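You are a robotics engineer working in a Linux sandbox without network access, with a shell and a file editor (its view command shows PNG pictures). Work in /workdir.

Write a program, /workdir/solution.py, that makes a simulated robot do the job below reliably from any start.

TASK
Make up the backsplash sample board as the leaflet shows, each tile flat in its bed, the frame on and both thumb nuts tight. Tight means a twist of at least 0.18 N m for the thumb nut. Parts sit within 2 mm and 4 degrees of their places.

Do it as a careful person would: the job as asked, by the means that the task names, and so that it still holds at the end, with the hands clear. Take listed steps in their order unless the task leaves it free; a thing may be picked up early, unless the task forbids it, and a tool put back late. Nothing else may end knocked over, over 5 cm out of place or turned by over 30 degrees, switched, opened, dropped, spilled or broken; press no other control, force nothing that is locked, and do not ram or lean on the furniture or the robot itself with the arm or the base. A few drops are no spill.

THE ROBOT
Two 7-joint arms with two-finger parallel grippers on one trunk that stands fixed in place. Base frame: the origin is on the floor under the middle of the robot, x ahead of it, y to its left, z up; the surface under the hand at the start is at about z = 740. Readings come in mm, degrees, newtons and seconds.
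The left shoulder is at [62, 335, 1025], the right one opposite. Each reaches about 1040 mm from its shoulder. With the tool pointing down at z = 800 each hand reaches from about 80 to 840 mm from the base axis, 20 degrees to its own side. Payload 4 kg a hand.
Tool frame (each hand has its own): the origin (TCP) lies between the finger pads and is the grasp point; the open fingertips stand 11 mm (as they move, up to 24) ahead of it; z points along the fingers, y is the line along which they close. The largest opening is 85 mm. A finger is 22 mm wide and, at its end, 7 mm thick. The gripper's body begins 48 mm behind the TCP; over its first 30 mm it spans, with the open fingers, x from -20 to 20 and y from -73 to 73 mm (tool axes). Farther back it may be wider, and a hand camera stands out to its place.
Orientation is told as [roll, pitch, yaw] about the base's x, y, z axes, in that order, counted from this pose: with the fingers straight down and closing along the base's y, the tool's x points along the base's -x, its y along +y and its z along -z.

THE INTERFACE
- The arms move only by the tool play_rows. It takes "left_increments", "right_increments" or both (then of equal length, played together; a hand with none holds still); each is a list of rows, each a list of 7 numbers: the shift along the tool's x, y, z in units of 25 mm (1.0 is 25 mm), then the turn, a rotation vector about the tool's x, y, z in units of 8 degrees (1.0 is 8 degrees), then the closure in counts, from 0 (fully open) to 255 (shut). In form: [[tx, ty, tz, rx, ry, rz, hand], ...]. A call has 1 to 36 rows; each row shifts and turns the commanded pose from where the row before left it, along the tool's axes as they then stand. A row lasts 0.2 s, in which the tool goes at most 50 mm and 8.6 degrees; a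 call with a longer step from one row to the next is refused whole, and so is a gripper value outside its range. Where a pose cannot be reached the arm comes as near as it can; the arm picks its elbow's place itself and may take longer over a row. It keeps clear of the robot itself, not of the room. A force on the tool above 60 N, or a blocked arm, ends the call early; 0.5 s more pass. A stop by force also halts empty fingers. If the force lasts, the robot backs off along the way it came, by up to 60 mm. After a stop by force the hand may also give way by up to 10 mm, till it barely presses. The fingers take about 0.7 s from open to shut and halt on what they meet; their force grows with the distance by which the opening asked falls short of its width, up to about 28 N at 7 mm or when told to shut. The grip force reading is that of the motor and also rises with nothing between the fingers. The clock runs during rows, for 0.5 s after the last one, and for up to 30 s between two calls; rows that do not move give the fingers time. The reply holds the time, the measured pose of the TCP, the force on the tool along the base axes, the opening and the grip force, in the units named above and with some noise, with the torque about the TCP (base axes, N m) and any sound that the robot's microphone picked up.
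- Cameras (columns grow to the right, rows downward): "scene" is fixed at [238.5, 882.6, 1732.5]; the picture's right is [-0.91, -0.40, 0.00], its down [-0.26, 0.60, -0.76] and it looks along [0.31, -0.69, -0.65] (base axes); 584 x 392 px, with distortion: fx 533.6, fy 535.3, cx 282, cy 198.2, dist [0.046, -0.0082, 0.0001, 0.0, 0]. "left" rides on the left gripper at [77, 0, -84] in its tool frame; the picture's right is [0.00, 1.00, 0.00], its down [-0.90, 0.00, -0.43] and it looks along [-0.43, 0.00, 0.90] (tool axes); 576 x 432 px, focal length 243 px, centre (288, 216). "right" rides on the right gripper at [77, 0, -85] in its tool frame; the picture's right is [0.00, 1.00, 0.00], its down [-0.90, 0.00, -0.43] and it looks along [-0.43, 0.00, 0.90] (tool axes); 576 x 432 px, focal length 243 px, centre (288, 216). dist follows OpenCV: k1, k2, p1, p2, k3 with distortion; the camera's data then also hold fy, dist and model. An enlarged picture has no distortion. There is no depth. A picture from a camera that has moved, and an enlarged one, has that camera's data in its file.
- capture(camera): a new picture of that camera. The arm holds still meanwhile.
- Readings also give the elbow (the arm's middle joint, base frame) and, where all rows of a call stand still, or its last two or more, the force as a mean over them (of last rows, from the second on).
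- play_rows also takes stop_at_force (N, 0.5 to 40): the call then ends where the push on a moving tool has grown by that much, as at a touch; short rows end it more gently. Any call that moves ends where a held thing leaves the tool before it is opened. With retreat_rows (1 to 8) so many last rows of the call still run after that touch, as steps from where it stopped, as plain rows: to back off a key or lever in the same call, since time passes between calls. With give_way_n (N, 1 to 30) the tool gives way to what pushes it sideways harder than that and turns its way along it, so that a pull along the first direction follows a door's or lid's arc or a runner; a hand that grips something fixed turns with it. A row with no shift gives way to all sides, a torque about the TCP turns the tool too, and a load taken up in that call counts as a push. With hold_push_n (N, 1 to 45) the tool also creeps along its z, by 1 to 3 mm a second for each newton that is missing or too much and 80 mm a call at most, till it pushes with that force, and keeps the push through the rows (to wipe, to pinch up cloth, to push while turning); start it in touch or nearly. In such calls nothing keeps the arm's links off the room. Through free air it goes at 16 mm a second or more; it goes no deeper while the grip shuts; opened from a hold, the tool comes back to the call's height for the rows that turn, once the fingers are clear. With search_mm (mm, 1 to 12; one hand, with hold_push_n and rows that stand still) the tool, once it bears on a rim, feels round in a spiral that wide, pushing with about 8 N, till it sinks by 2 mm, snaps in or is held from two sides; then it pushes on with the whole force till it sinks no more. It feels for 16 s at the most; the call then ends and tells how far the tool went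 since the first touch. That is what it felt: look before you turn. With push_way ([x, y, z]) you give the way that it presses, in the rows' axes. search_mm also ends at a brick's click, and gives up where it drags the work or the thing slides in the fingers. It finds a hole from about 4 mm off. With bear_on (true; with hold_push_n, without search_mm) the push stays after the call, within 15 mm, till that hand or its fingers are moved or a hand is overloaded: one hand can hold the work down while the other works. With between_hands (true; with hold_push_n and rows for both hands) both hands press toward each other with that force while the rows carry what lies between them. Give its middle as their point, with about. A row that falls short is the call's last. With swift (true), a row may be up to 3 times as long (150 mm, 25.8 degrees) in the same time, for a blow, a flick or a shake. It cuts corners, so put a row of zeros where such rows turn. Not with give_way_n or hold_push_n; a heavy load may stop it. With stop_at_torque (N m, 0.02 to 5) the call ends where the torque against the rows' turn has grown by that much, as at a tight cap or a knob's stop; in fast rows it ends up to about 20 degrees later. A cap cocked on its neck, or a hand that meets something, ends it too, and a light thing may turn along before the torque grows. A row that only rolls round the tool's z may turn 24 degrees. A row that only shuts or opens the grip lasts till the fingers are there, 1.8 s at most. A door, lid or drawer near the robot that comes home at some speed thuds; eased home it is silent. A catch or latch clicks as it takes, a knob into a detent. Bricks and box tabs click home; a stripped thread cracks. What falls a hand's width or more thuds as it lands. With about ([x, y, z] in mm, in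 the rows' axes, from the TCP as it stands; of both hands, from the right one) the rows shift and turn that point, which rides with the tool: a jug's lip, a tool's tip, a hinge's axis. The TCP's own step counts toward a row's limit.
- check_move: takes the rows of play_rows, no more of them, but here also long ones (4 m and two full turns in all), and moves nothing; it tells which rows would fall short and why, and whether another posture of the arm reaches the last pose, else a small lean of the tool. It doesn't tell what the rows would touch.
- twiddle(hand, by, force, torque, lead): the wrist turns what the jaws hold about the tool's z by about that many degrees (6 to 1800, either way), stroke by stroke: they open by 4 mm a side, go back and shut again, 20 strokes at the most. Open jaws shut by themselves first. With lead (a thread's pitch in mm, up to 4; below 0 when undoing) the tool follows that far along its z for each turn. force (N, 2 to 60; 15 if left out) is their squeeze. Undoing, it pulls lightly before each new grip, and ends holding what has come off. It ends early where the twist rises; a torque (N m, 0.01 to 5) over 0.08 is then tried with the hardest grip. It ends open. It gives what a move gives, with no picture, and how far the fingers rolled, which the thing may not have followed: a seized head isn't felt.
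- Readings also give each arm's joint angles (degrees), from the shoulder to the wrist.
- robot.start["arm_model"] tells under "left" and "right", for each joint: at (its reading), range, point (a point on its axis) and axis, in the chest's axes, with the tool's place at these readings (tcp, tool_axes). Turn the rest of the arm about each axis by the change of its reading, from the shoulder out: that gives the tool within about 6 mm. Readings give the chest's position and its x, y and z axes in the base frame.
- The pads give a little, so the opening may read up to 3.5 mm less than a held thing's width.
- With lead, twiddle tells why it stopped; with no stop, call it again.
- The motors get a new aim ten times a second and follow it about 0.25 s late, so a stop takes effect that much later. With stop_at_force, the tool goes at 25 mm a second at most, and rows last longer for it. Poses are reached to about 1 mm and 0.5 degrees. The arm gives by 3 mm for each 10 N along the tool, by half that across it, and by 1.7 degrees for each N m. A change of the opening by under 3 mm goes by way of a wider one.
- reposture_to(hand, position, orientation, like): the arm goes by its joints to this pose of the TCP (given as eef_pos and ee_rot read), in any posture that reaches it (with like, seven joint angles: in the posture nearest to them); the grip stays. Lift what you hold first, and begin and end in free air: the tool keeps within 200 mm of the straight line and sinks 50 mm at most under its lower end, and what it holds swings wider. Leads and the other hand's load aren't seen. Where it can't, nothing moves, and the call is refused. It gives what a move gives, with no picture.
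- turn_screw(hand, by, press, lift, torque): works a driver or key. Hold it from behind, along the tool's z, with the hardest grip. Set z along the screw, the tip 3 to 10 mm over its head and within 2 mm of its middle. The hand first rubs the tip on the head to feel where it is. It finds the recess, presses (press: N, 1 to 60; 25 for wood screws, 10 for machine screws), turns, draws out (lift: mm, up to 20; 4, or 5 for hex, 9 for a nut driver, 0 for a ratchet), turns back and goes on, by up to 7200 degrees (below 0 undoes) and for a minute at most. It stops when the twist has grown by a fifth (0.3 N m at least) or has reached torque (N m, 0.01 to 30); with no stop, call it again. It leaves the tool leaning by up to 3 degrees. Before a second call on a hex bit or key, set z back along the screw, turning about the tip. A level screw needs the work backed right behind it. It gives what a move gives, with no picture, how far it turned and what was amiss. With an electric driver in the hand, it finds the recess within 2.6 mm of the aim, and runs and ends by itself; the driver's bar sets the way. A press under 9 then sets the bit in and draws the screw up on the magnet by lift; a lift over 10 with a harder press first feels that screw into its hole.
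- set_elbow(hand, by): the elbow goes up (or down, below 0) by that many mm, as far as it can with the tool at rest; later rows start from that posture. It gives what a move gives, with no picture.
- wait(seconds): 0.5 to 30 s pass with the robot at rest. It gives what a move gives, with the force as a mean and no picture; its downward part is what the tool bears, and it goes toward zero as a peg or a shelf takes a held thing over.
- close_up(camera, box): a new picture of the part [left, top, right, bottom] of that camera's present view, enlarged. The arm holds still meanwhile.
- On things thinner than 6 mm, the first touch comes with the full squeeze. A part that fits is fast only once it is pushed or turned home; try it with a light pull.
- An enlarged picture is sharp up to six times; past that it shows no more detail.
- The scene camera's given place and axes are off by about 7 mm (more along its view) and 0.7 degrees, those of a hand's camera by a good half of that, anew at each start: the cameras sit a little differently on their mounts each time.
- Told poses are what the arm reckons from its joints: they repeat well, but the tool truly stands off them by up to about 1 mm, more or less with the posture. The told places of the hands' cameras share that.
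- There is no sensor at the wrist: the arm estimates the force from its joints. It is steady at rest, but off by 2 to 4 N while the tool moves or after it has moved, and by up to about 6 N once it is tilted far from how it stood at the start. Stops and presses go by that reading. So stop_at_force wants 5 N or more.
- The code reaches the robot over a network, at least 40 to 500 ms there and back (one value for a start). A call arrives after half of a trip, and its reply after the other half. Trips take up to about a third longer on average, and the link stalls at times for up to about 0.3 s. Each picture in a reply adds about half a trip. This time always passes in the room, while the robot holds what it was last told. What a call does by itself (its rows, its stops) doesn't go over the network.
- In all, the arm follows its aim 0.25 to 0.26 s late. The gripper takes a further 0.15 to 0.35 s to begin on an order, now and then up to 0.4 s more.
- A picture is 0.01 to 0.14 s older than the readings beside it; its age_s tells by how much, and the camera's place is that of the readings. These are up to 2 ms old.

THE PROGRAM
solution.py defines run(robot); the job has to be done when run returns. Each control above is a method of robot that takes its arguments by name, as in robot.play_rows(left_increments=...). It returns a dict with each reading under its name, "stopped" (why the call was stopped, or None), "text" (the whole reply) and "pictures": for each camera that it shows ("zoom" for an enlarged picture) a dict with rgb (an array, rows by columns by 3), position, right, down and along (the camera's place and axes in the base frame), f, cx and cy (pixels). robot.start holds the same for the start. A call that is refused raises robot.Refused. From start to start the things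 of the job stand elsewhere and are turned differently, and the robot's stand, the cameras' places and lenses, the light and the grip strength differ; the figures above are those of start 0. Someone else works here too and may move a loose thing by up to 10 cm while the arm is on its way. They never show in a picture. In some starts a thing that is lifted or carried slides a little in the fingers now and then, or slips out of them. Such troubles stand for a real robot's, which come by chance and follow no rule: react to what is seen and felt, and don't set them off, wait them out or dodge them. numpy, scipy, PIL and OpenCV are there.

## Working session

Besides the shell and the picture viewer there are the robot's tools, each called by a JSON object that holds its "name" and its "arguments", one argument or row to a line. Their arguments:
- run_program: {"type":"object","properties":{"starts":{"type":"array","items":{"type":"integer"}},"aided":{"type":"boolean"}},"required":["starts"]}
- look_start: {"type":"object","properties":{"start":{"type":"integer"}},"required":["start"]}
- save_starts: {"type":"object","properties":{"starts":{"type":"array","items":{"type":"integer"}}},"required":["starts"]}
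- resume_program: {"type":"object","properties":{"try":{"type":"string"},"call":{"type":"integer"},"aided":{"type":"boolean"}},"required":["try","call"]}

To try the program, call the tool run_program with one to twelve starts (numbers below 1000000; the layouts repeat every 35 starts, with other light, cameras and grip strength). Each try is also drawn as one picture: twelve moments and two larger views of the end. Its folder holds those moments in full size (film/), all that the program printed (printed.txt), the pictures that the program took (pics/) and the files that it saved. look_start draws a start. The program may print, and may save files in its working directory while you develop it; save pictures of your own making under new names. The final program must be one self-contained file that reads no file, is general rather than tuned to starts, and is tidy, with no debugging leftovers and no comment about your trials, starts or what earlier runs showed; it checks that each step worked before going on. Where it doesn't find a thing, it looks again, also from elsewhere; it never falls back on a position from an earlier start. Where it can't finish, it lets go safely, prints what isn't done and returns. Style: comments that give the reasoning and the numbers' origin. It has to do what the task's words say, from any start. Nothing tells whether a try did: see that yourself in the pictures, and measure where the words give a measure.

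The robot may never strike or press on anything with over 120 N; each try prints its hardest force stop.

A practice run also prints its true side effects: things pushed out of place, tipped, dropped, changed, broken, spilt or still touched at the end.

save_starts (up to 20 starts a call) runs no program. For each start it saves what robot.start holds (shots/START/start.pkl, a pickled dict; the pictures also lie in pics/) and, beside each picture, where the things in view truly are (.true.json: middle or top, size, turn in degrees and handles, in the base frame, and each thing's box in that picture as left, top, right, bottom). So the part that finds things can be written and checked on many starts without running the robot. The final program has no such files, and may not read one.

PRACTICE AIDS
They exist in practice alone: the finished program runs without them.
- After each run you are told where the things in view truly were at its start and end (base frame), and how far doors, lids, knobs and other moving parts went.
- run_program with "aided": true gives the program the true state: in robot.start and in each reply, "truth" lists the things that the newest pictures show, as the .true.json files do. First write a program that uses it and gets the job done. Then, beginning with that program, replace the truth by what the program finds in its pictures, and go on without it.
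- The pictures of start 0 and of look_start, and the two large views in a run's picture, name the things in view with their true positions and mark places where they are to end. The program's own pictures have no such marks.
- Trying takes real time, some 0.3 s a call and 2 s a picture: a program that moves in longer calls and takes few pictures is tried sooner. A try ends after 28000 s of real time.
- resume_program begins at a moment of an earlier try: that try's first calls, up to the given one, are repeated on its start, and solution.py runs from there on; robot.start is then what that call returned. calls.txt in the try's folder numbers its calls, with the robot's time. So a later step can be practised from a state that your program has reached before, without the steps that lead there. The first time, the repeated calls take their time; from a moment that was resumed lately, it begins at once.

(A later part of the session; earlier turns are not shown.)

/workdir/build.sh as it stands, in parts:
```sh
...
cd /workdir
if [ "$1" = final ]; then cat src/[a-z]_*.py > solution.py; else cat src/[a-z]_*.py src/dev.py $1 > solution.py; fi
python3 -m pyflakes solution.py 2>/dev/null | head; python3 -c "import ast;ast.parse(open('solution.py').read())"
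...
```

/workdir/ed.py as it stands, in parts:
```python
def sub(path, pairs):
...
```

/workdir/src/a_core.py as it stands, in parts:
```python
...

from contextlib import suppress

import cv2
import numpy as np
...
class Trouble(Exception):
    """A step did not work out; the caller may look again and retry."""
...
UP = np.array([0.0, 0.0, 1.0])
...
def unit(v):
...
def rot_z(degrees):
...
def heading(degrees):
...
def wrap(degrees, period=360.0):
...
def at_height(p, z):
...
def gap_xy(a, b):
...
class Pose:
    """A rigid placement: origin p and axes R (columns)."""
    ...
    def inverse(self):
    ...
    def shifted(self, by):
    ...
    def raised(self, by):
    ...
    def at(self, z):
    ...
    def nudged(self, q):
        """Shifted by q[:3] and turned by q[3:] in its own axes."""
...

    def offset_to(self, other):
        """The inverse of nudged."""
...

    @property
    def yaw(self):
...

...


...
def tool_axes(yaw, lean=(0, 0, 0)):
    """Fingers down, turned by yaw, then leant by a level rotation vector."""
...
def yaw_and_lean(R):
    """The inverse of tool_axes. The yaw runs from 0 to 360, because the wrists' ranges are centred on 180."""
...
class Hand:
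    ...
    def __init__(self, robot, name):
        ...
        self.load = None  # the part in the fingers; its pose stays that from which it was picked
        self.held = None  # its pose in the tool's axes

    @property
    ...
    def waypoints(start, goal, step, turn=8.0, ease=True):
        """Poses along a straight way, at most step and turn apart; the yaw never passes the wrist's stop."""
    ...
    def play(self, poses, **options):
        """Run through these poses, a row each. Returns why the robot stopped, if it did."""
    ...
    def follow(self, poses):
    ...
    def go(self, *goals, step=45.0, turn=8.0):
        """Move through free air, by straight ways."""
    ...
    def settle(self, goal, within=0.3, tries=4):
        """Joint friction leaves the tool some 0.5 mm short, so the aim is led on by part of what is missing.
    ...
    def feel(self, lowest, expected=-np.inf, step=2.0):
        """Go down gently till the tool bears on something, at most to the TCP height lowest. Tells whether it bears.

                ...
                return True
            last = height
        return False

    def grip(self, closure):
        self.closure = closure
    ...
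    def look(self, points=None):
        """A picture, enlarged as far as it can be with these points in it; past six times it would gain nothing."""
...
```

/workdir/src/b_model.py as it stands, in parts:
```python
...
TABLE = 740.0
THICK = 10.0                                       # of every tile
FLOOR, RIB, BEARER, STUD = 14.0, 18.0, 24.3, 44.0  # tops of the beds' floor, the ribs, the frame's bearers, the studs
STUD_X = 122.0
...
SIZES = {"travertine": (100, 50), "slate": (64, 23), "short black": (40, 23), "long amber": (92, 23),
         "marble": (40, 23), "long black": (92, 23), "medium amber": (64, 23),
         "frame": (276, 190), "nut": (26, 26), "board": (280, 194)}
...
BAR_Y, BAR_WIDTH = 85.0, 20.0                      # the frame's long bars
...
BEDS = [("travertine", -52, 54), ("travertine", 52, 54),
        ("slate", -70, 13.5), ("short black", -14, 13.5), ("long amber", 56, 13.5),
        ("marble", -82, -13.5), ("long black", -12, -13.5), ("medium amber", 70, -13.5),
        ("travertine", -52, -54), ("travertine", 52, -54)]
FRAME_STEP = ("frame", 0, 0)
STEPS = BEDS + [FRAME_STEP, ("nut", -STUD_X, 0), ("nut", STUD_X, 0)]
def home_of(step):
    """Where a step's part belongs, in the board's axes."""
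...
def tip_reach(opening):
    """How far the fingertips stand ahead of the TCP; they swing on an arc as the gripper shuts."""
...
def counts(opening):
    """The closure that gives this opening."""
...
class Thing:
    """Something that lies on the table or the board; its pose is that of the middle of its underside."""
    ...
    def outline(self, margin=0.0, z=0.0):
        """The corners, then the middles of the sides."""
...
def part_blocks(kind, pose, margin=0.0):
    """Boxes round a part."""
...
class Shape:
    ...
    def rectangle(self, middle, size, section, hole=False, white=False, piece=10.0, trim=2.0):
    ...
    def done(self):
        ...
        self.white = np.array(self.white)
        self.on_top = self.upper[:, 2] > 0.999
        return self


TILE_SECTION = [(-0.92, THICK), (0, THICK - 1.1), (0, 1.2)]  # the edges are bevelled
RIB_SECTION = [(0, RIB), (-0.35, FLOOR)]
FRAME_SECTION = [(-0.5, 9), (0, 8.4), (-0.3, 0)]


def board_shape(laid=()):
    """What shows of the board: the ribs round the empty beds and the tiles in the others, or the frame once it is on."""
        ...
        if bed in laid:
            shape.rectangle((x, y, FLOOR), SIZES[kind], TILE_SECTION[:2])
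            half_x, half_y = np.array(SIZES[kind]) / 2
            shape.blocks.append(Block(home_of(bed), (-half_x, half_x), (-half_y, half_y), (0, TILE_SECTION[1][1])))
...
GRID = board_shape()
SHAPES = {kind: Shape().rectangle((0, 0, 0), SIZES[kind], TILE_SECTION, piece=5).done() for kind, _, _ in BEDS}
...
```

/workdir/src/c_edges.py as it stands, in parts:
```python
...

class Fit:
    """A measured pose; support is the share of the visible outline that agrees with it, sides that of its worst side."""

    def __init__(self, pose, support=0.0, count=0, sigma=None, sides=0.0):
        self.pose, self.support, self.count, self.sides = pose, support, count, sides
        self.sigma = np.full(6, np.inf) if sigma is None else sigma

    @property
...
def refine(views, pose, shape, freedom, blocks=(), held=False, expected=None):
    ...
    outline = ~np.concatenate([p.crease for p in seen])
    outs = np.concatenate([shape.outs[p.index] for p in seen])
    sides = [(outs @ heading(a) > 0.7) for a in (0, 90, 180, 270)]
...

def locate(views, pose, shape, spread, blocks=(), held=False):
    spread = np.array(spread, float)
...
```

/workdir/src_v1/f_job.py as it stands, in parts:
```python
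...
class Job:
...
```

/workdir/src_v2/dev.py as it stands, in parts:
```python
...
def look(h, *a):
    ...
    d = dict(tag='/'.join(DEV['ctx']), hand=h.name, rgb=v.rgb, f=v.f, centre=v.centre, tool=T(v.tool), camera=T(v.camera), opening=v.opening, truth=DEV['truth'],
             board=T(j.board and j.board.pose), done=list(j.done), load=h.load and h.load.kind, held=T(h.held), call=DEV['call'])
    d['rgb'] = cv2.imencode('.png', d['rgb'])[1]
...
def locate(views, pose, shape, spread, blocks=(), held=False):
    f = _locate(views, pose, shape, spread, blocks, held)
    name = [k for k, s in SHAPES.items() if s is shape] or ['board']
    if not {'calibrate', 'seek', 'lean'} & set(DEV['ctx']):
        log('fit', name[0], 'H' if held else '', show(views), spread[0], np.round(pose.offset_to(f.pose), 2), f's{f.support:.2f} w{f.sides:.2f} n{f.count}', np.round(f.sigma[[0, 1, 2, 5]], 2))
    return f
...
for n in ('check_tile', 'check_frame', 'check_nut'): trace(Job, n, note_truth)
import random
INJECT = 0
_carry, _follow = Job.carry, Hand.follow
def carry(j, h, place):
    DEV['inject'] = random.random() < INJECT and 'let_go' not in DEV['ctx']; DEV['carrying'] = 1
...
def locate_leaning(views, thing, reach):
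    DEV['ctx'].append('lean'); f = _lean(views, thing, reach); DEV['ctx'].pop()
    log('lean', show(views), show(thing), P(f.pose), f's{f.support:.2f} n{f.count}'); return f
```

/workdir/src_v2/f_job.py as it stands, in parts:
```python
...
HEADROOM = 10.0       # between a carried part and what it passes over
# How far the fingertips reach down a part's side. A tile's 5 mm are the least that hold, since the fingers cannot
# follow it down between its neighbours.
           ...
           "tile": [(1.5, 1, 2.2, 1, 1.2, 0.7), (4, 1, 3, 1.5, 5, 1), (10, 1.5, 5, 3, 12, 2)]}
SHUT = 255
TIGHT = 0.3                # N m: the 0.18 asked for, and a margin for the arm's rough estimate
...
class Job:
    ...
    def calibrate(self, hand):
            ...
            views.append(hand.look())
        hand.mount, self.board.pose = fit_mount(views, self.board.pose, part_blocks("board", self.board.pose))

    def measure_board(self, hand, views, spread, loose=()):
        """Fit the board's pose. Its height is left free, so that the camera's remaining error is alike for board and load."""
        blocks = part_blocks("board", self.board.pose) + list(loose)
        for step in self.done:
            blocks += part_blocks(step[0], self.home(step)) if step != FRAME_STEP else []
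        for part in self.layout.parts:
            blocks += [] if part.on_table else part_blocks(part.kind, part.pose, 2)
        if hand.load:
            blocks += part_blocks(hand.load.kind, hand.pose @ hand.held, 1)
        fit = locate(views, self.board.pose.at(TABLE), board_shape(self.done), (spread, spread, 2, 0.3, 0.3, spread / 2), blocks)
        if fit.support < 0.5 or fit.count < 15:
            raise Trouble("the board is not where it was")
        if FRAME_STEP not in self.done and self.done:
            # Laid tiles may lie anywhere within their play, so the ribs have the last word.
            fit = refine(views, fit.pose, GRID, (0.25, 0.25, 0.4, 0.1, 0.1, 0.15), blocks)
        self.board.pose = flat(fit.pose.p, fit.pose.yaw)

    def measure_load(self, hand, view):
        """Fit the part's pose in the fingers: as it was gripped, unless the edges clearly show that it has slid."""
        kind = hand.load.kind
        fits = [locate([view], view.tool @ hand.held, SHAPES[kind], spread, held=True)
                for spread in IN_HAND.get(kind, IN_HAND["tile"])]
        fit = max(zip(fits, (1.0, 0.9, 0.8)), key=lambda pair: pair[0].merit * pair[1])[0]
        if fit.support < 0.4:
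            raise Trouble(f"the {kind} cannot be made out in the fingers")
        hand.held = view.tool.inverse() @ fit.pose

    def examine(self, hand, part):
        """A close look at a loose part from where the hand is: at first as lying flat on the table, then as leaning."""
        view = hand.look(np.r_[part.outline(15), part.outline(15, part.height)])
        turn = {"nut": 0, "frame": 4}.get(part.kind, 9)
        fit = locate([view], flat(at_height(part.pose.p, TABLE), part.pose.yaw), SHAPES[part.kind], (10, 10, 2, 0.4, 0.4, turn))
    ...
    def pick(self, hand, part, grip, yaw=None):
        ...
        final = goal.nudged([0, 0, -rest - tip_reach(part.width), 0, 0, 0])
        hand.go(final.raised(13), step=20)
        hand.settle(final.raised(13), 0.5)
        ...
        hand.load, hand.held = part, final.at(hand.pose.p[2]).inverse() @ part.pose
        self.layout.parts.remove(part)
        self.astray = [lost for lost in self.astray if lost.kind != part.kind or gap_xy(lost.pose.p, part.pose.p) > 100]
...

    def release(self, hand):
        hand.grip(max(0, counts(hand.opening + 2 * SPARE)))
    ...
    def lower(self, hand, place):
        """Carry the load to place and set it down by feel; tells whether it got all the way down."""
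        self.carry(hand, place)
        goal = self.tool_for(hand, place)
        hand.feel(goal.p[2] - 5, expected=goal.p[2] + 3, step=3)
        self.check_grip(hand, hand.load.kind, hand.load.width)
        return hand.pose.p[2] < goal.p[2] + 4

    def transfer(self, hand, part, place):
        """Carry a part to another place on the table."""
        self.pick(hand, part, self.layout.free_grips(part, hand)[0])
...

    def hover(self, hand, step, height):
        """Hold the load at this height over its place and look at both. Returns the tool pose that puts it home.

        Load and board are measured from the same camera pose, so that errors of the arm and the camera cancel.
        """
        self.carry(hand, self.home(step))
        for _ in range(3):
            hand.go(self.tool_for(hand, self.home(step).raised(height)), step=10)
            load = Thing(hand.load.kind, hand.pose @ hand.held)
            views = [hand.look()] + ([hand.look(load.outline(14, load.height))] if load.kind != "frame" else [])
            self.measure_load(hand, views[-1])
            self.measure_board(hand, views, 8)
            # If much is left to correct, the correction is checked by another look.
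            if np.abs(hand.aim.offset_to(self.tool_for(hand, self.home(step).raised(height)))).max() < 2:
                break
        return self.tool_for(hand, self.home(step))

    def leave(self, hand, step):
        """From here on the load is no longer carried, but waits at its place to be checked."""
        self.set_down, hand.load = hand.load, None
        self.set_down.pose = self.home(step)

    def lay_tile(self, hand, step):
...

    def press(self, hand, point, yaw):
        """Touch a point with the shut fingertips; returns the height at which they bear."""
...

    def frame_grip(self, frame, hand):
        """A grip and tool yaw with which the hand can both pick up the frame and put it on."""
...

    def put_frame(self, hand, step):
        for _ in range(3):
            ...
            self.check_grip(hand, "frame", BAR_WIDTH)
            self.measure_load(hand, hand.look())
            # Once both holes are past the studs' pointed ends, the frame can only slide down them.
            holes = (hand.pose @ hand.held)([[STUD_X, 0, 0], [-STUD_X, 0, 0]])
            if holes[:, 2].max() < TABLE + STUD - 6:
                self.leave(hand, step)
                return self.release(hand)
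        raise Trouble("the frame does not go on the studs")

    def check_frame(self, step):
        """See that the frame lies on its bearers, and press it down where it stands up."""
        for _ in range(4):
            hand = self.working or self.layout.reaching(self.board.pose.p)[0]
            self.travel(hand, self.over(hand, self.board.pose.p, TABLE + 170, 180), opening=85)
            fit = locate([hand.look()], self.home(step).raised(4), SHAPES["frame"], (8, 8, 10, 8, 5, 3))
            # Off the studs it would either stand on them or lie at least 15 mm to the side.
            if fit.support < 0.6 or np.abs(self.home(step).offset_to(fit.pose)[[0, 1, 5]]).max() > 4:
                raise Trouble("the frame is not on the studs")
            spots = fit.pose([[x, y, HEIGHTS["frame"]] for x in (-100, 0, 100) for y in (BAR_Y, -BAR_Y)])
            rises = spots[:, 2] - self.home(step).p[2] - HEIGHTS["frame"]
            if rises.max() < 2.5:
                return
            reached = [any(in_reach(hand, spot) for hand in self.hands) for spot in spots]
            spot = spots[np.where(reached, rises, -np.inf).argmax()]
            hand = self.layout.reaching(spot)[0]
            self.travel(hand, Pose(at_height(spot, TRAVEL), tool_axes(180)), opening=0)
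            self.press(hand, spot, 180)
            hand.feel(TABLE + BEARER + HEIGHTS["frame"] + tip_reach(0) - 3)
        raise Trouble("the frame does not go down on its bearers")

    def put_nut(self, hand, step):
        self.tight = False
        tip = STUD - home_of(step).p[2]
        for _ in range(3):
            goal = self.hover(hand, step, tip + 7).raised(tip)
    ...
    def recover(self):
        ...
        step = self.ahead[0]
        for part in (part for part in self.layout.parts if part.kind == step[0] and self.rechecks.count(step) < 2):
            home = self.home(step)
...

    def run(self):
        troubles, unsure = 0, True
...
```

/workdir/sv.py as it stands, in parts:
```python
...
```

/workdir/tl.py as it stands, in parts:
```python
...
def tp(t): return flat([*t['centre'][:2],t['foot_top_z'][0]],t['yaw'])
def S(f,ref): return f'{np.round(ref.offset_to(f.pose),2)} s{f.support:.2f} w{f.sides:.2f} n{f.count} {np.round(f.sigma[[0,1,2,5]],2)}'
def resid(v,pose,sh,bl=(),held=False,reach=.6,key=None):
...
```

```bash
cd /workdir && sed -n '328,334p;646,656p' runs/015_start2/calls.txt | cut -c1-260; awk '/^\[33[0-9] /{f=1} /^\[37[0-9] /{f=0} f' runs/015_start2/log.txt | cut -c1-200 | head -20; awk '/^\[65[0-9] /{f=1} f' runs/015_start2/log.txt | cut -c1-200 | head -22; python3 sv.py 015_start2 63 64 130 131
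```

```text
328 517.9 s play_rows
329 518.0 s close_up
330 519.9 s play_rows
331 520.7 s play_rows
332 523.9 s play_rows
333 525.5 s play_rows
334 527.2 s play_rows
646 1255.1 s play_rows
647 1255.9 s play_rows
648 1258.9 s play_rows
649 1260.4 s play_rows
650 1261.8 s play_rows
651 1263.6 s play_rows
652 1267.3 s play_rows
653 1268.5 s play_rows
654 1270.3 s play_rows
655 1271.1 s play_rows
656 1272.8 s play_rows
[332 524s]   TROUBLE the fingers did not come down beside the travertine
[332 524s] > let_go
[335 528s]  > survey
[348 551s] found board@[674, -116, 740]/-79 frame@[678, 170, 741]/176 travertine@[754, -346, 740]/152 travertine@[942, -490, 740]/20 nut@[666, 322, 736]/0 nut@[730, 360, 736]/0
[348 551s] > slide right travertine@[754, -346, 740]/152 [-10.0, -10.0, 0.0]
[352 564s]  fit travertine  [v70] 10 [ 0.43  0.26 -1.26  0.17 -0.22  0.08] s1.00 w1.00 n84 [0.03 0.03 0.11 0.04]
[355 570s]  feel True 9.6
[359 576s]  fit travertine  [v71] 10 [ 0.37 -0.93 -1.37  0.14 -0.23 -0.06] s1.00 w1.00 n84 [0.03 0.03 0.11 0.04]
[359 576s]  > pick right travertine@[744, -355, 740]/152 [0.0, 0.0, 0.0] y0.0 t0.0
[364 580s]   fit travertine  [v72] 10 [ 0.03 -0.14 -0.57 -0.07  0.08  0.02] s1.00 w1.00 n90 [0.04 0.02 0.07 0.03]
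[369 589s] picked ground -0.2 o 49.9 held [ 0.  0. 26.] j [-1.9, 68.1, 1.5, 41.7, -1.6, 70.6, -24.9]
[369 589s] > lay_tile right [travertine,-52,-54]
[650 1262s]  picked ground 0.02 o 25.2 held [ 0.    0.   28.28] j [-1.4, 64.5, 3.1, 49.4, -2.9, 66.0, 3.6]
[652 1267s]  TROUBLE the nut is not in the fingers
[652 1267s] > let_go
[654 1270s]  > survey
[659 1276s]    lean [v131,v132] nut@[560, 200, 742]/0 [562.9, 199.9, 743.0] y0.0 t7.5 s0.68 n49
[659 1276s]    lean [v131,v132] nut@[480, 92, 742]/0 [476.7, 83.4, 737.8] y0.3 t25.5 s0.39 n28
[659 1276s]    lean [v131,v132] nut@[562, 198, 752]/0 [561.2, 198.6, 748.5] y0.7 t1.4 s0.69 n50
[659 1276s]    lean [v131,v132] nut@[554, 212, 752]/0 [550.8, 204.3, 747.2] y-0.0 t14.4 s0.31 n22
[659 1276s]    lean [v131,v132] nut@[562, 198, 762]/0 [561.5, 198.6, 748.7] y-0.2 t2.5 s0.68 n49
[659 1276s]    lean [v131,v132] nut@[486, 98, 762]/0 [482.3, 87.2, 755.7] y0.5 t27.0 s0.33 n24
[659 1276s]    lean [v131,v132] nut@[562, 198, 772]/0 [561.3, 199.4, 749.3] y0.5 t2.8 s0.67 n48
[659 1276s]    lean [v131,v132] nut@[490, 100, 772]/0 [486.3, 102.6, 775.8] y0.4 t6.9 s0.35 n25
[659 1276s]   seek nut@[540, 180, 763]/0 -> [561.2, 198.6, 748.5] y0.7 t1.4 [([562.0, 200.0, 747.0], 146.0, 0)]
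[671 1300s] found board@[672, -116, 740]/-79 nut@[561, 199, 748]/1
[671 1300s] > transfer left nut@[561, 199, 748]/1 [540.0, 180.0, 740.0] y11.4 t0.0
[671 1300s]   > pick left nut@[561, 199, 748]/1 [0.0, 0.0, 0.0] y0.0 t0.0
[675 1312s]    fit nut  [v138] 10 [-0.77  1.2  -0.55  0.1  -0.03 -0.  ] s0.94 w0.90 n34 [0.17 0.06 0.24 0.  ]
[675 1312s]    lean [v138] nut@[561, 199, 748]/1 [560.4, 199.9, 739.5] y0.7 t0.4 s0.94 n34
[682 1321s]  picked ground -0.12 o 24.8 held [ 0.    0.   28.92] j [11.0, 47.2, -5.9, 91.1, 6.7, 41.9, -20.9]
[685 1328s]  feel True 4.6
[687 1330s]  > pick right nut@[539, 181, 740]/1 [0.0, 0.0, 0.0] y0.0 t0.0
[694 1342s]   fit nut  [v139] 10 [ 1.34 -0.25 -0.53  0.05  0.1   0.  ] s1.00 w1.00 n36 [0.15 0.06 0.2  0.  ]
```

View /workdir/pics/s.png

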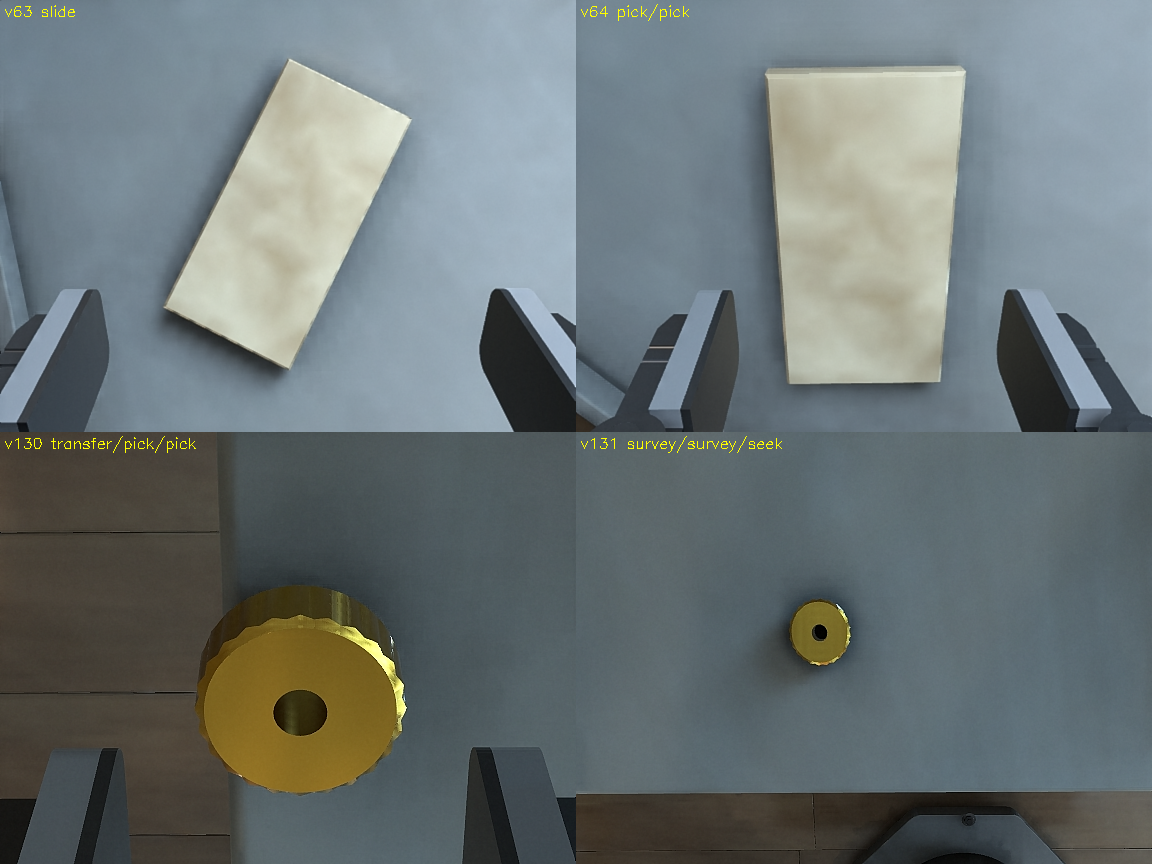

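```bash
cd /workdir && cat > /tmp/e2.py <<'E'
import sys; sys.path.insert(0,'/workdir')
from ed import sub
sub('src/a_core.py',[
("from contextlib import suppress\n","from contextlib import suppress\nfrom copy import copy\n"),
("""        self.held = None  # its pose in the tool's axes
""","""        self.gripped = self.held = None  # its pose in the tool's axes: as it was gripped, and as it was last seen
"""),
("""            last = height
        return False
""","""            last = height
        # An outstretched arm is so soft that the force may stay under the stop, but the tool then hangs back.
        return self.pose.p[2] > lowest + 3
"""),
])
sub('src/b_model.py',[
("""        self.on_top = self.upper[:, 2] > 0.999
        return self
""","""        self.on_top = self.upper[:, 2] > 0.999
        return self

    def about(self, point):
        \"\"\"The same shape with its origin at this point.\"\"\"
        shape = copy(self)
        shape.points, shape.nexts = self.points - point, self.nexts - point
        return shape
"""),
("def board_shape(laid=()):","def board_shape(laid=(), ribs_only=False):"),
("""            shape.rectangle((x, y, FLOOR), SIZES[kind], TILE_SECTION[:2])
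            half_x""","""            if not ribs_only:
                shape.rectangle((x, y, FLOOR), SIZES[kind], TILE_SECTION[:2])
            half_x"""),
])
sub('src/c_edges.py',[
(("class Fit:","    @property"),'''class Fit:
    """A measured pose, with the share of the visible outline and the number of pieces that agree with it."""

    def __init__(self, pose, support=0.0, count=0):
        self.pose, self.support, self.count = pose, support, count

'''),
(("    outs = np.concatenate([shape.outs","def locate("),"""    return Fit(pose, float(good[outline].mean()) if outline.any() else 0.0, int(good.sum()))


"""),
])
sub('src/dev.py',[
("f's{f.support:.2f} w{f.sides:.2f} n{f.count}', np.round(f.sigma[[0, 1, 2, 5]], 2))","f's{f.support:.2f} n{f.count}')"),
("name = [k for k, s in SHAPES.items() if s is shape] or ['board']","name = [k for k, s in SHAPES.items() if s.halves is shape.halves] or ['board']"),
("held=T(h.held), call","held=T(h.held), gripped=T(h.gripped), call"),
("if not {'calibrate', 'seek', 'lean'} & set(DEV['ctx']):","if not {'calibrate', 'seek', 'lean', 'measure_load'} & set(DEV['ctx']):"),
("import random\n","""trace(Job, 'measure_load', lambda r, j, h, v: log('load', show(v), h.load.kind, np.round(h.gripped.offset_to(h.held), 2), f's{r.support:.2f} n{r.count}'))
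import random
"""),
])
sub('tl.py',[(" w{f.sides:.2f} n{f.count} {np.round(f.sigma[[0,1,2,5]],2)}'"," n{f.count}'")])
sub('src/f_job.py',[
(("# How far the fingertips reach down","SHUT = 255"),'''# How far the fingertips reach down a part's side: to just above the table, for a nut to well above the frame.
GRIP_DEPTHS = {"frame": 7.5, "nut": 9.5}
TILE_GRIP_DEPTH = 8.5
# How a part may lie in the fingers, as shifts and turns about the grip, each with the spread round it:
# as it was gripped, slid downwards, and for the frame swung up by a stud that it has missed.
IN_HAND = {"frame": [((0, 0, -0.5, 0, 0, 0), (1.5, 1.2, 2.5, 2.5, 1, 0.7)), ((0, 0, -4, 0, 0, 0), (2, 1.2, 3, 5, 4, 1))]
           + [((0, 0, -1, roll, 0, 0), (2, 2, 3, 4, 2, 1)) for roll in (-14, -7, 7, 14)],
           "nut": [((0, 0, -0.5, 0, 0, 0), (2, 1, 2, 1, 2, 0)), ((0, 0, -4, 0, 0, 0), (4, 1, 4, 2, 10, 0))],
           "tile": [((0, 0, -0.8, 0, 0, 0), (1.5, 1.2, 2.2, 1, 1.5, 0.8)), ((0, 0, -4, 0, 0, 0), (4, 1.2, 5, 2, 8, 1))]}
'''),
(("        blocks = part_blocks(\"board\", self.board.pose) + list(loose)","        for part in self.layout.parts:"),"        blocks = list(loose)\n"),
("""        if FRAME_STEP not in self.done and self.done:""","""        if 0 < len(self.done) < len(BEDS):"""),
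("fit = refine(views, fit.pose, GRID, (0.25","fit = refine(views, fit.pose, board_shape(self.done, True), (0.25"),
("""fit_mount(views, self.board.pose, part_blocks("board", self.board.pose))""","fit_mount(views, self.board.pose)"),
(("    def measure_load(","    def examine("),'''    def measure_load(self, hand, view):
        """Fit the part's pose in the fingers: as it was gripped, unless the edges clearly show that it has moved."""
        kind = hand.load.kind
        grip = Pose(hand.gripped.inverse()([0, 0, tip_reach(hand.opening) - 3]))
        shape = SHAPES[kind].about(grip.p)
        fits = [locate([view], (view.tool @ hand.gripped @ grip).nudged(np.array(move, float)), shape, spread, held=True)
                for move, spread in IN_HAND.get(kind, IN_HAND["tile"])]
        fit = max(fits, key=lambda fit: fit.merit * (1.15 if fit is fits[0] else 1.0))
        if fit.support < 0.4:
            raise Trouble(f"the {kind} cannot be made out in the fingers")
        hand.held = view.tool.inverse() @ fit.pose @ grip.inverse()
        return fit

'''),
(("        hand.go(final.raised(13), step=20)","        self.layout.parts.remove(part)"),'''        hand.go(final.raised(15), step=20)
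        hand.settle(final.raised(15), 0.5)
        if part.on_table:
            # The fingertips feel for the table, so that the grip gets its true depth.
            clear = hand.feel(TABLE + tip - 7, expected=TABLE + tip + 2.5) and hand.tips < TABLE + 3
            part.pose = part.pose.at(hand.tips if clear else TABLE)
            final = final.raised(part.pose.p[2] - TABLE)
        else:
            # What the part has dropped on may stop the fingers early; a grip 2.5 mm deep is the least that holds.
            blocked = hand.feel(final.p[2])
            clear = hand.pose.p[2] < final.p[2] + part.height - rest - 3.5
            final = final.at(hand.pose.p[2] + (tip_reach(part.width) - tip) * blocked)
        if not clear:
            self.layout.cramped.append(goal.p)
            raise Trouble(f"the fingers did not come down beside the {part.kind}")
        hand.play([hand.aim.at(final.p[2])])
        hand.settle(final, 0.4, 2)
        self.close_on(hand, part.kind, part.width)
        hand.load = part
        hand.gripped = hand.held = final.at(hand.pose.p[2]).inverse() @ part.pose
'''),
(("    def carry(","    def release("),'''    def route(self, hand, stops):
        """The rows that lead through these tool poses, each no higher than what the load passes asks."""
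        kind = hand.load.kind
        way = stops[:1] + [pose for a, b in zip(stops, stops[1:])
                           for pose in hand.waypoints(a, b, 20, 5 if kind == "frame" else 7, ease=False)]
        loads = [Thing(kind, pose @ hand.held) for pose in way]
        lifts = [self.ground_under(load) + HEADROOM - load.outline()[:, 2].min() for load in loads]
        # Heights are reached a row early and left a row late, at 8 mm a row.
        rows, heights = np.arange(len(way)), np.array([pose.p[2] for pose in way]) + lifts
        return [pose.at((heights - 8 * np.maximum(np.abs(rows - row) - 1, 0)).max()) for row, pose in enumerate(way)]

    def carry(self, hand, goal):
        """Bring the tool over goal by a low way, round the studs if it can: a load that slips has a short fall."""
        kind, start = hand.load.kind, hand.aim
        if kind == "frame":
            # The frame swings wide as it turns, so it first comes away from the leaflet.
            ways = [self.route(hand, [start, start.shifted([min(0.0, goal.p[0] - start.p[0]), 0, 0]), goal])]
        else:
            ways = [self.route(hand, [start, goal])]
            straight, aside = hand.waypoints(start, goal, 5, ease=False), np.cross(unit(goal.p - start.p), UP)
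            bends = [straight[len(straight) * share // 4].shifted(aside * by) for share in (1, 2, 3) for by in (-80, -40, 40, 80)]
            ways += [self.route(hand, [start, bend, goal]) for bend in bends
                     if in_reach(hand, bend.p) and self.layout.room[cell_of(bend.p)] > 25]
        way = min(ways, key=lambda way: max(pose.p[2] for pose in way) + len(way))
        hand.go(way[0].at(max(way[0].p[2], start.p[2] + 5)), step=10)
        self.check_grip(hand, kind, hand.load.width)
        # The first and the last step are taken in halves, to spare the grip.
        halves = [a.nudged(a.offset_to(b) / 2) for a, b in ((hand.aim, way[1]), way[-2:])]
        hand.follow(halves[:1] + way[1:-1] + halves[1:] + way[-1:])
        self.check_grip(hand, kind, hand.load.width)

'''),
("""        self.carry(hand, place)
        goal = self.tool_for(hand, place)
        hand.feel(goal.p[2] - 5, expected=goal.p[2] + 3, step=3)
        self.check_grip(hand, hand.load.kind, hand.load.width)
        return hand.pose.p[2] < goal.p[2] + 4
""","""        goal = self.tool_for(hand, place)
        self.carry(hand, goal)
        hand.feel(goal.p[2] - 5, expected=goal.p[2] + 3, step=3)
        self.check_grip(hand, hand.load.kind, hand.load.width)
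        # A part that has slid in the fingers meets the table early, but by less than a tile's thickness.
        return hand.pose.p[2] < goal.p[2] + 8
"""),
(("    def hover(","    def leave("),'''    def hover(self, hand, step, height):
        """Hold the load at this height over its place and look at both. Returns the tool pose that puts it home.

        Load and board are measured with the same camera, so that errors of the arm and the camera cancel.
        """
        kind, goal = hand.load.kind, self.tool_for(hand, self.home(step))
        # A tile is looked at while it is still askew, so that its edges cannot be mistaken for those of its bed.
        askew = np.copysign(20, 180 - yaw_and_lean(goal.R)[0]) if step in BEDS else 0
        self.carry(hand, Pose(goal.p, rot_z(askew) @ goal.R))
        load = Thing(kind, hand.pose @ hand.held)
        self.measure_load(hand, hand.look(np.r_[load.outline(10, -8), load.outline(10, load.height)]))
        for _ in range(3):
            hand.go(self.tool_for(hand, self.home(step).raised(height)), step=10)
            bed = Thing(kind, self.home(step))
            self.measure_board(hand, [hand.look()] + ([hand.look(bed.outline(20))] if step in BEDS else []), 8)
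            # If much is left to correct, the correction is checked by another look.
            if np.abs(hand.aim.offset_to(self.tool_for(hand, self.home(step).raised(height)))).max() < 3:
                break
        self.check_grip(hand, kind, load.width)
        return self.tool_for(hand, self.home(step))

'''),
(("    def press(","    def frame_grip("),'''    def press(self, hand, point, yaw, above=10):
        """Touch a point with the shut fingertips; returns the height at which they bear."""
        tool = Pose(point + UP * tip_reach(0), tool_axes(yaw))
        hand.closure = SHUT
        hand.go(tool.at(max(hand.aim.p[2], tool.p[2] + above)), tool.raised(above), step=15)
        hand.feel(tool.p[2] - 7, expected=tool.p[2] + 1.5)
        return hand.tips

    def rub(self, hand, tile, home, width):
        """Draw the tile under the fingertips to its bed, then round in a spiral, so that it drops in."""
        middle = hand.aim.shifted(at_height(home.p - tile.p, 0))
        middle = Pose(middle.p, rot_z(wrap(home.yaw - tile.yaw, 180)) @ middle.R)
        spiral = [Pose(middle.p + heading(36 * k) * min(0.15 * k, width), rot_z(1.5 * np.sin(0.9 * k)) @ middle.R)
                  for k in range(26)]
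        rows = hand.waypoints(hand.aim, middle, 1.5, 2, ease=False) + spiral + [middle]
        hand.play(rows[:36], hold_push_n=7)
        hand.aim = hand.pose

    def check_tile(self, step):
        """Look at the tile and press on both its ends; if it rides on a rib or a neighbour, rub it in."""
        kind, shape, lying = step[0], SHAPES[step[0]], self.set_down.pose
        hands = self.layout.reaching(self.home(step).p)
        hand = self.working if self.working in hands else hands[0]
        yaw = min(wrist_yaws(self.board.pose.yaw), key=lambda yaw: abs(yaw - yaw_and_lean(hand.aim.R)[0]))
        for attempt in range(5):
            stand = Pose(self.home(step).p + UP * 80, tool_axes(yaw))
            if hand is self.working and gap_xy(hand.aim.p, stand.p) < 50:
                hand.go(hand.aim.raised(15), step=15)
                hand.closure = counts(60)
                hand.go(stand, step=25)
            else:
                self.travel(hand, stand, opening=60)
            views = [hand.look(), hand.look(Thing(kind, self.home(step)).outline(16, THICK))]
            self.measure_board(hand, views, 6, part_blocks(kind, lying, 2))
            home = self.home(step)
            seated = locate(views[1:], home, shape, (0.8, 0.8, 0.5, 0.3, 0.3, 0.8))
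            free = max((locate(views[1:], start, shape, (6, 6, 5, 12, 7, 7)) for start in (home.raised(2), lying)),
                       key=lambda fit: fit.merit)
            if seated.support > 0.6 and seated.count > 0.85 * free.count:
                ends = home([[x * (SIZES[kind][0] - FINGER_WIDTH - 4) / 2, 0, THICK] for x in (1, -1)])
                rises = [self.press(hand, end, yaw) - (TABLE + FLOOR + THICK) for end in ends]
                # Seated tiles read within 0.8 mm. On a rib, at least one of these points stands 2.5 mm high.
                if np.abs(rises).max() < 1.5:
                    return hand.go(hand.aim.raised(40), step=20)
                if min(rises) < -3:
                    raise Trouble(f"the {kind} does not fill its bed")
            if free.support < 0.55:
                raise Trouble(f"the {kind} is not at its bed")
            self.set_down.pose = lying = free.pose
            if self.press(hand, lying([0, 0, THICK]), yaw + wrap(lying.yaw - yaw, 180)) < TABLE + FLOOR + THICK - 3:
                raise Trouble(f"the {kind}'s bed is empty")
            # The arm lags 1 to 2 mm behind its aim against the friction, so the spiral is wider than the play.
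            self.rub(hand, lying, home, 2.5 + 0.4 * attempt)
        raise Trouble(f"the {kind} does not go down in its bed")

'''),
(("    def check_frame(","    def put_nut("),'''    def check_frame(self, step):
        """See that the frame lies on its bearers, and press it down where it has caught on a stud."""
        frame, home = self.set_down, self.home(step)
        for _ in range(4):
            hand = self.working or self.layout.reaching(home.p)[0]
            self.travel(hand, self.over(hand, home.p, TABLE + 170, 180), opening=85)
            views = [hand.look()]
            fit = max((locate(views, start, SHAPES["frame"], (4, 4, 5, 3, 2, 2)) for start in (home.raised(2), frame.pose)),
                      key=lambda fit: fit.merit)
            if fit.support < 0.65 or not self.on_studs(fit.pose):
                raise Trouble("the frame is not on the studs")
            frame.pose = fit.pose
            spots = fit.pose([[x, y, frame.height] for x in (-100, 0, 100) for y in (BAR_Y, -BAR_Y)])
            rises = spots[:, 2] - home.p[2] - frame.height
            if rises.max() < 2.5:
                return
            reached = [any(in_reach(hand, spot) for hand in self.hands) for spot in spots]
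            spot = spots[np.where(reached, rises, -np.inf).argmax()]
            hand = self.layout.reaching(spot)[0]
            self.travel(hand, Pose(at_height(spot, TRAVEL), tool_axes(180)), opening=0)
            self.press(hand, spot, 180)
            hand.feel(TABLE + BEARER + frame.height + tip_reach(0) - 3)
        raise Trouble("the frame does not go down on its bearers")

'''),
("""            self.measure_load(hand, hand.look())
            # Once both holes are past the studs' pointed ends, the frame can only slide down them.
            holes = (hand.pose @ hand.held)([[STUD_X, 0, 0], [-STUD_X, 0, 0]])
            if holes[:, 2].max() < TABLE + STUD - 6:
                self.leave(hand, step)
                return self.release(hand)
""","""            self.measure_load(hand, hand.look())
            if self.on_studs(hand.pose @ hand.held):
                self.leave(hand, step)
                return self.release(hand)
"""),
("""    def put_frame(""","""    def on_studs(self, frame):
        \"\"\"Whether both holes of a frame at this pose are past the studs' pointed ends.\"\"\"
        holes = np.abs((self.board.pose.inverse() @ frame)([[STUD_X, 0, 0], [-STUD_X, 0, 0]]))
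        return holes[:, 2].max() < STUD - 5 and gap_xy(holes, [STUD_X, 0, 0]).max() < 6

    def put_frame("""),
(("        for part in (part for part in self.layout.parts if part.kind == step[0] and","    def run(self)"),'''        for part in self.layout.parts:
            if part.kind == step[0] and self.rechecks.count(step) < 2 and self.almost_home(part, step):
                self.rechecks.append(step)
                self.set_down = part

    def almost_home(self, part, step):
        if step == FRAME_STEP:
            return self.on_studs(part.pose)
        x, y, _ = np.abs(self.home(step).inverse()(part.pose.p))
        if part.kind == "nut":
            return max(x, y) < 3
        # A tile that lies along its bed with its middle in it can be drawn home.
        return x < 0.4 * part.size[0] and y < 7 and abs(wrap(part.pose.yaw - self.board.pose.yaw, 180)) < 10

'''),
])
E
python3 /tmp/e2.py && sed -i 's/^def carry(j, h, place):/def carry(j, h, place):/' src/dev.py && ./build.sh && cat > t16.py <<'E'
from tl import *
from multiprocessing import Pool
def job(run):
    V=loadpk(run);out=[]
    for v in V:
        d=v.d
        if v.f>260 or not any(t in v.tag for t in ('lay_tile','check_tile','put_frame')): continue
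        views=[v]+([V[v.n+1]] if V[v.n+1].f>260 and V[v.n+1].tag==v.tag else [])
        done=[tuple(x) for x in d['done']];b=Pose(*d['board']).at(TABLE);bl=[]
        if d['load']: bl=part_blocks(d['load'],v.tool@Pose(*d['held']),1)
        elif len(done)<10: bl=part_blocks(STEPS[len(done)][0],b@home_of(STEPS[len(done)]),2)
        f=locate(views,b,board_shape(done),(8,8,2,.3,.3,4),bl);g=f
        if 0<len(done)<10: g=refine(views,f.pose,board_shape(done,True),(.25,.25,.4,.1,.1,.15),bl)
        out.append(f'{run[9:]} v{v.n} {v.tag[:5]} {d["hand"][0]} {len(done)} y{yaw_and_lean(v.tool.R)[0]:.0f} {np.round(f.pose.p,1)} {f.pose.yaw:.2f} s{f.support:.2f} n{f.count} | {np.round(f.pose.offset_to(g.pose)[[0,1,2,5]],1)} s{g.support:.2f} n{g.count}')
    return out
if __name__=='__main__':
  with Pool(2) as p:
    for o in p.map(job,[f'015_start{s}' for s in (8,15,20)]): print('\n'.join(o))
E
python3 t16.py | sed 's/  */ /g'
```

```text
multiprocessing.pool.RemoteTraceback: 
"""
Traceback (most recent call last):
  File "/workdir/t16.py", line 8, in job
    views=[v]+([V[v.n+1]] if V[v.n+1].f>260 and V[v.n+1].tag==v.tag else [])
                             ~^^^^^^^
IndexError: list index out of range
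"""

The above exception was the direct cause of the following exception:

Traceback (most recent call last):
  File "/workdir/t16.py", line 18, in <module>
    for o in p.map(job,[f'015_start{s}' for s in (8,15,20)]): print('\n'.join(o))
             ~~~~~^^^^^^^^^^^^^^^^^^^^^^^^^^^^^^^^^^^^^^^^^^
IndexError: list index out of range
```

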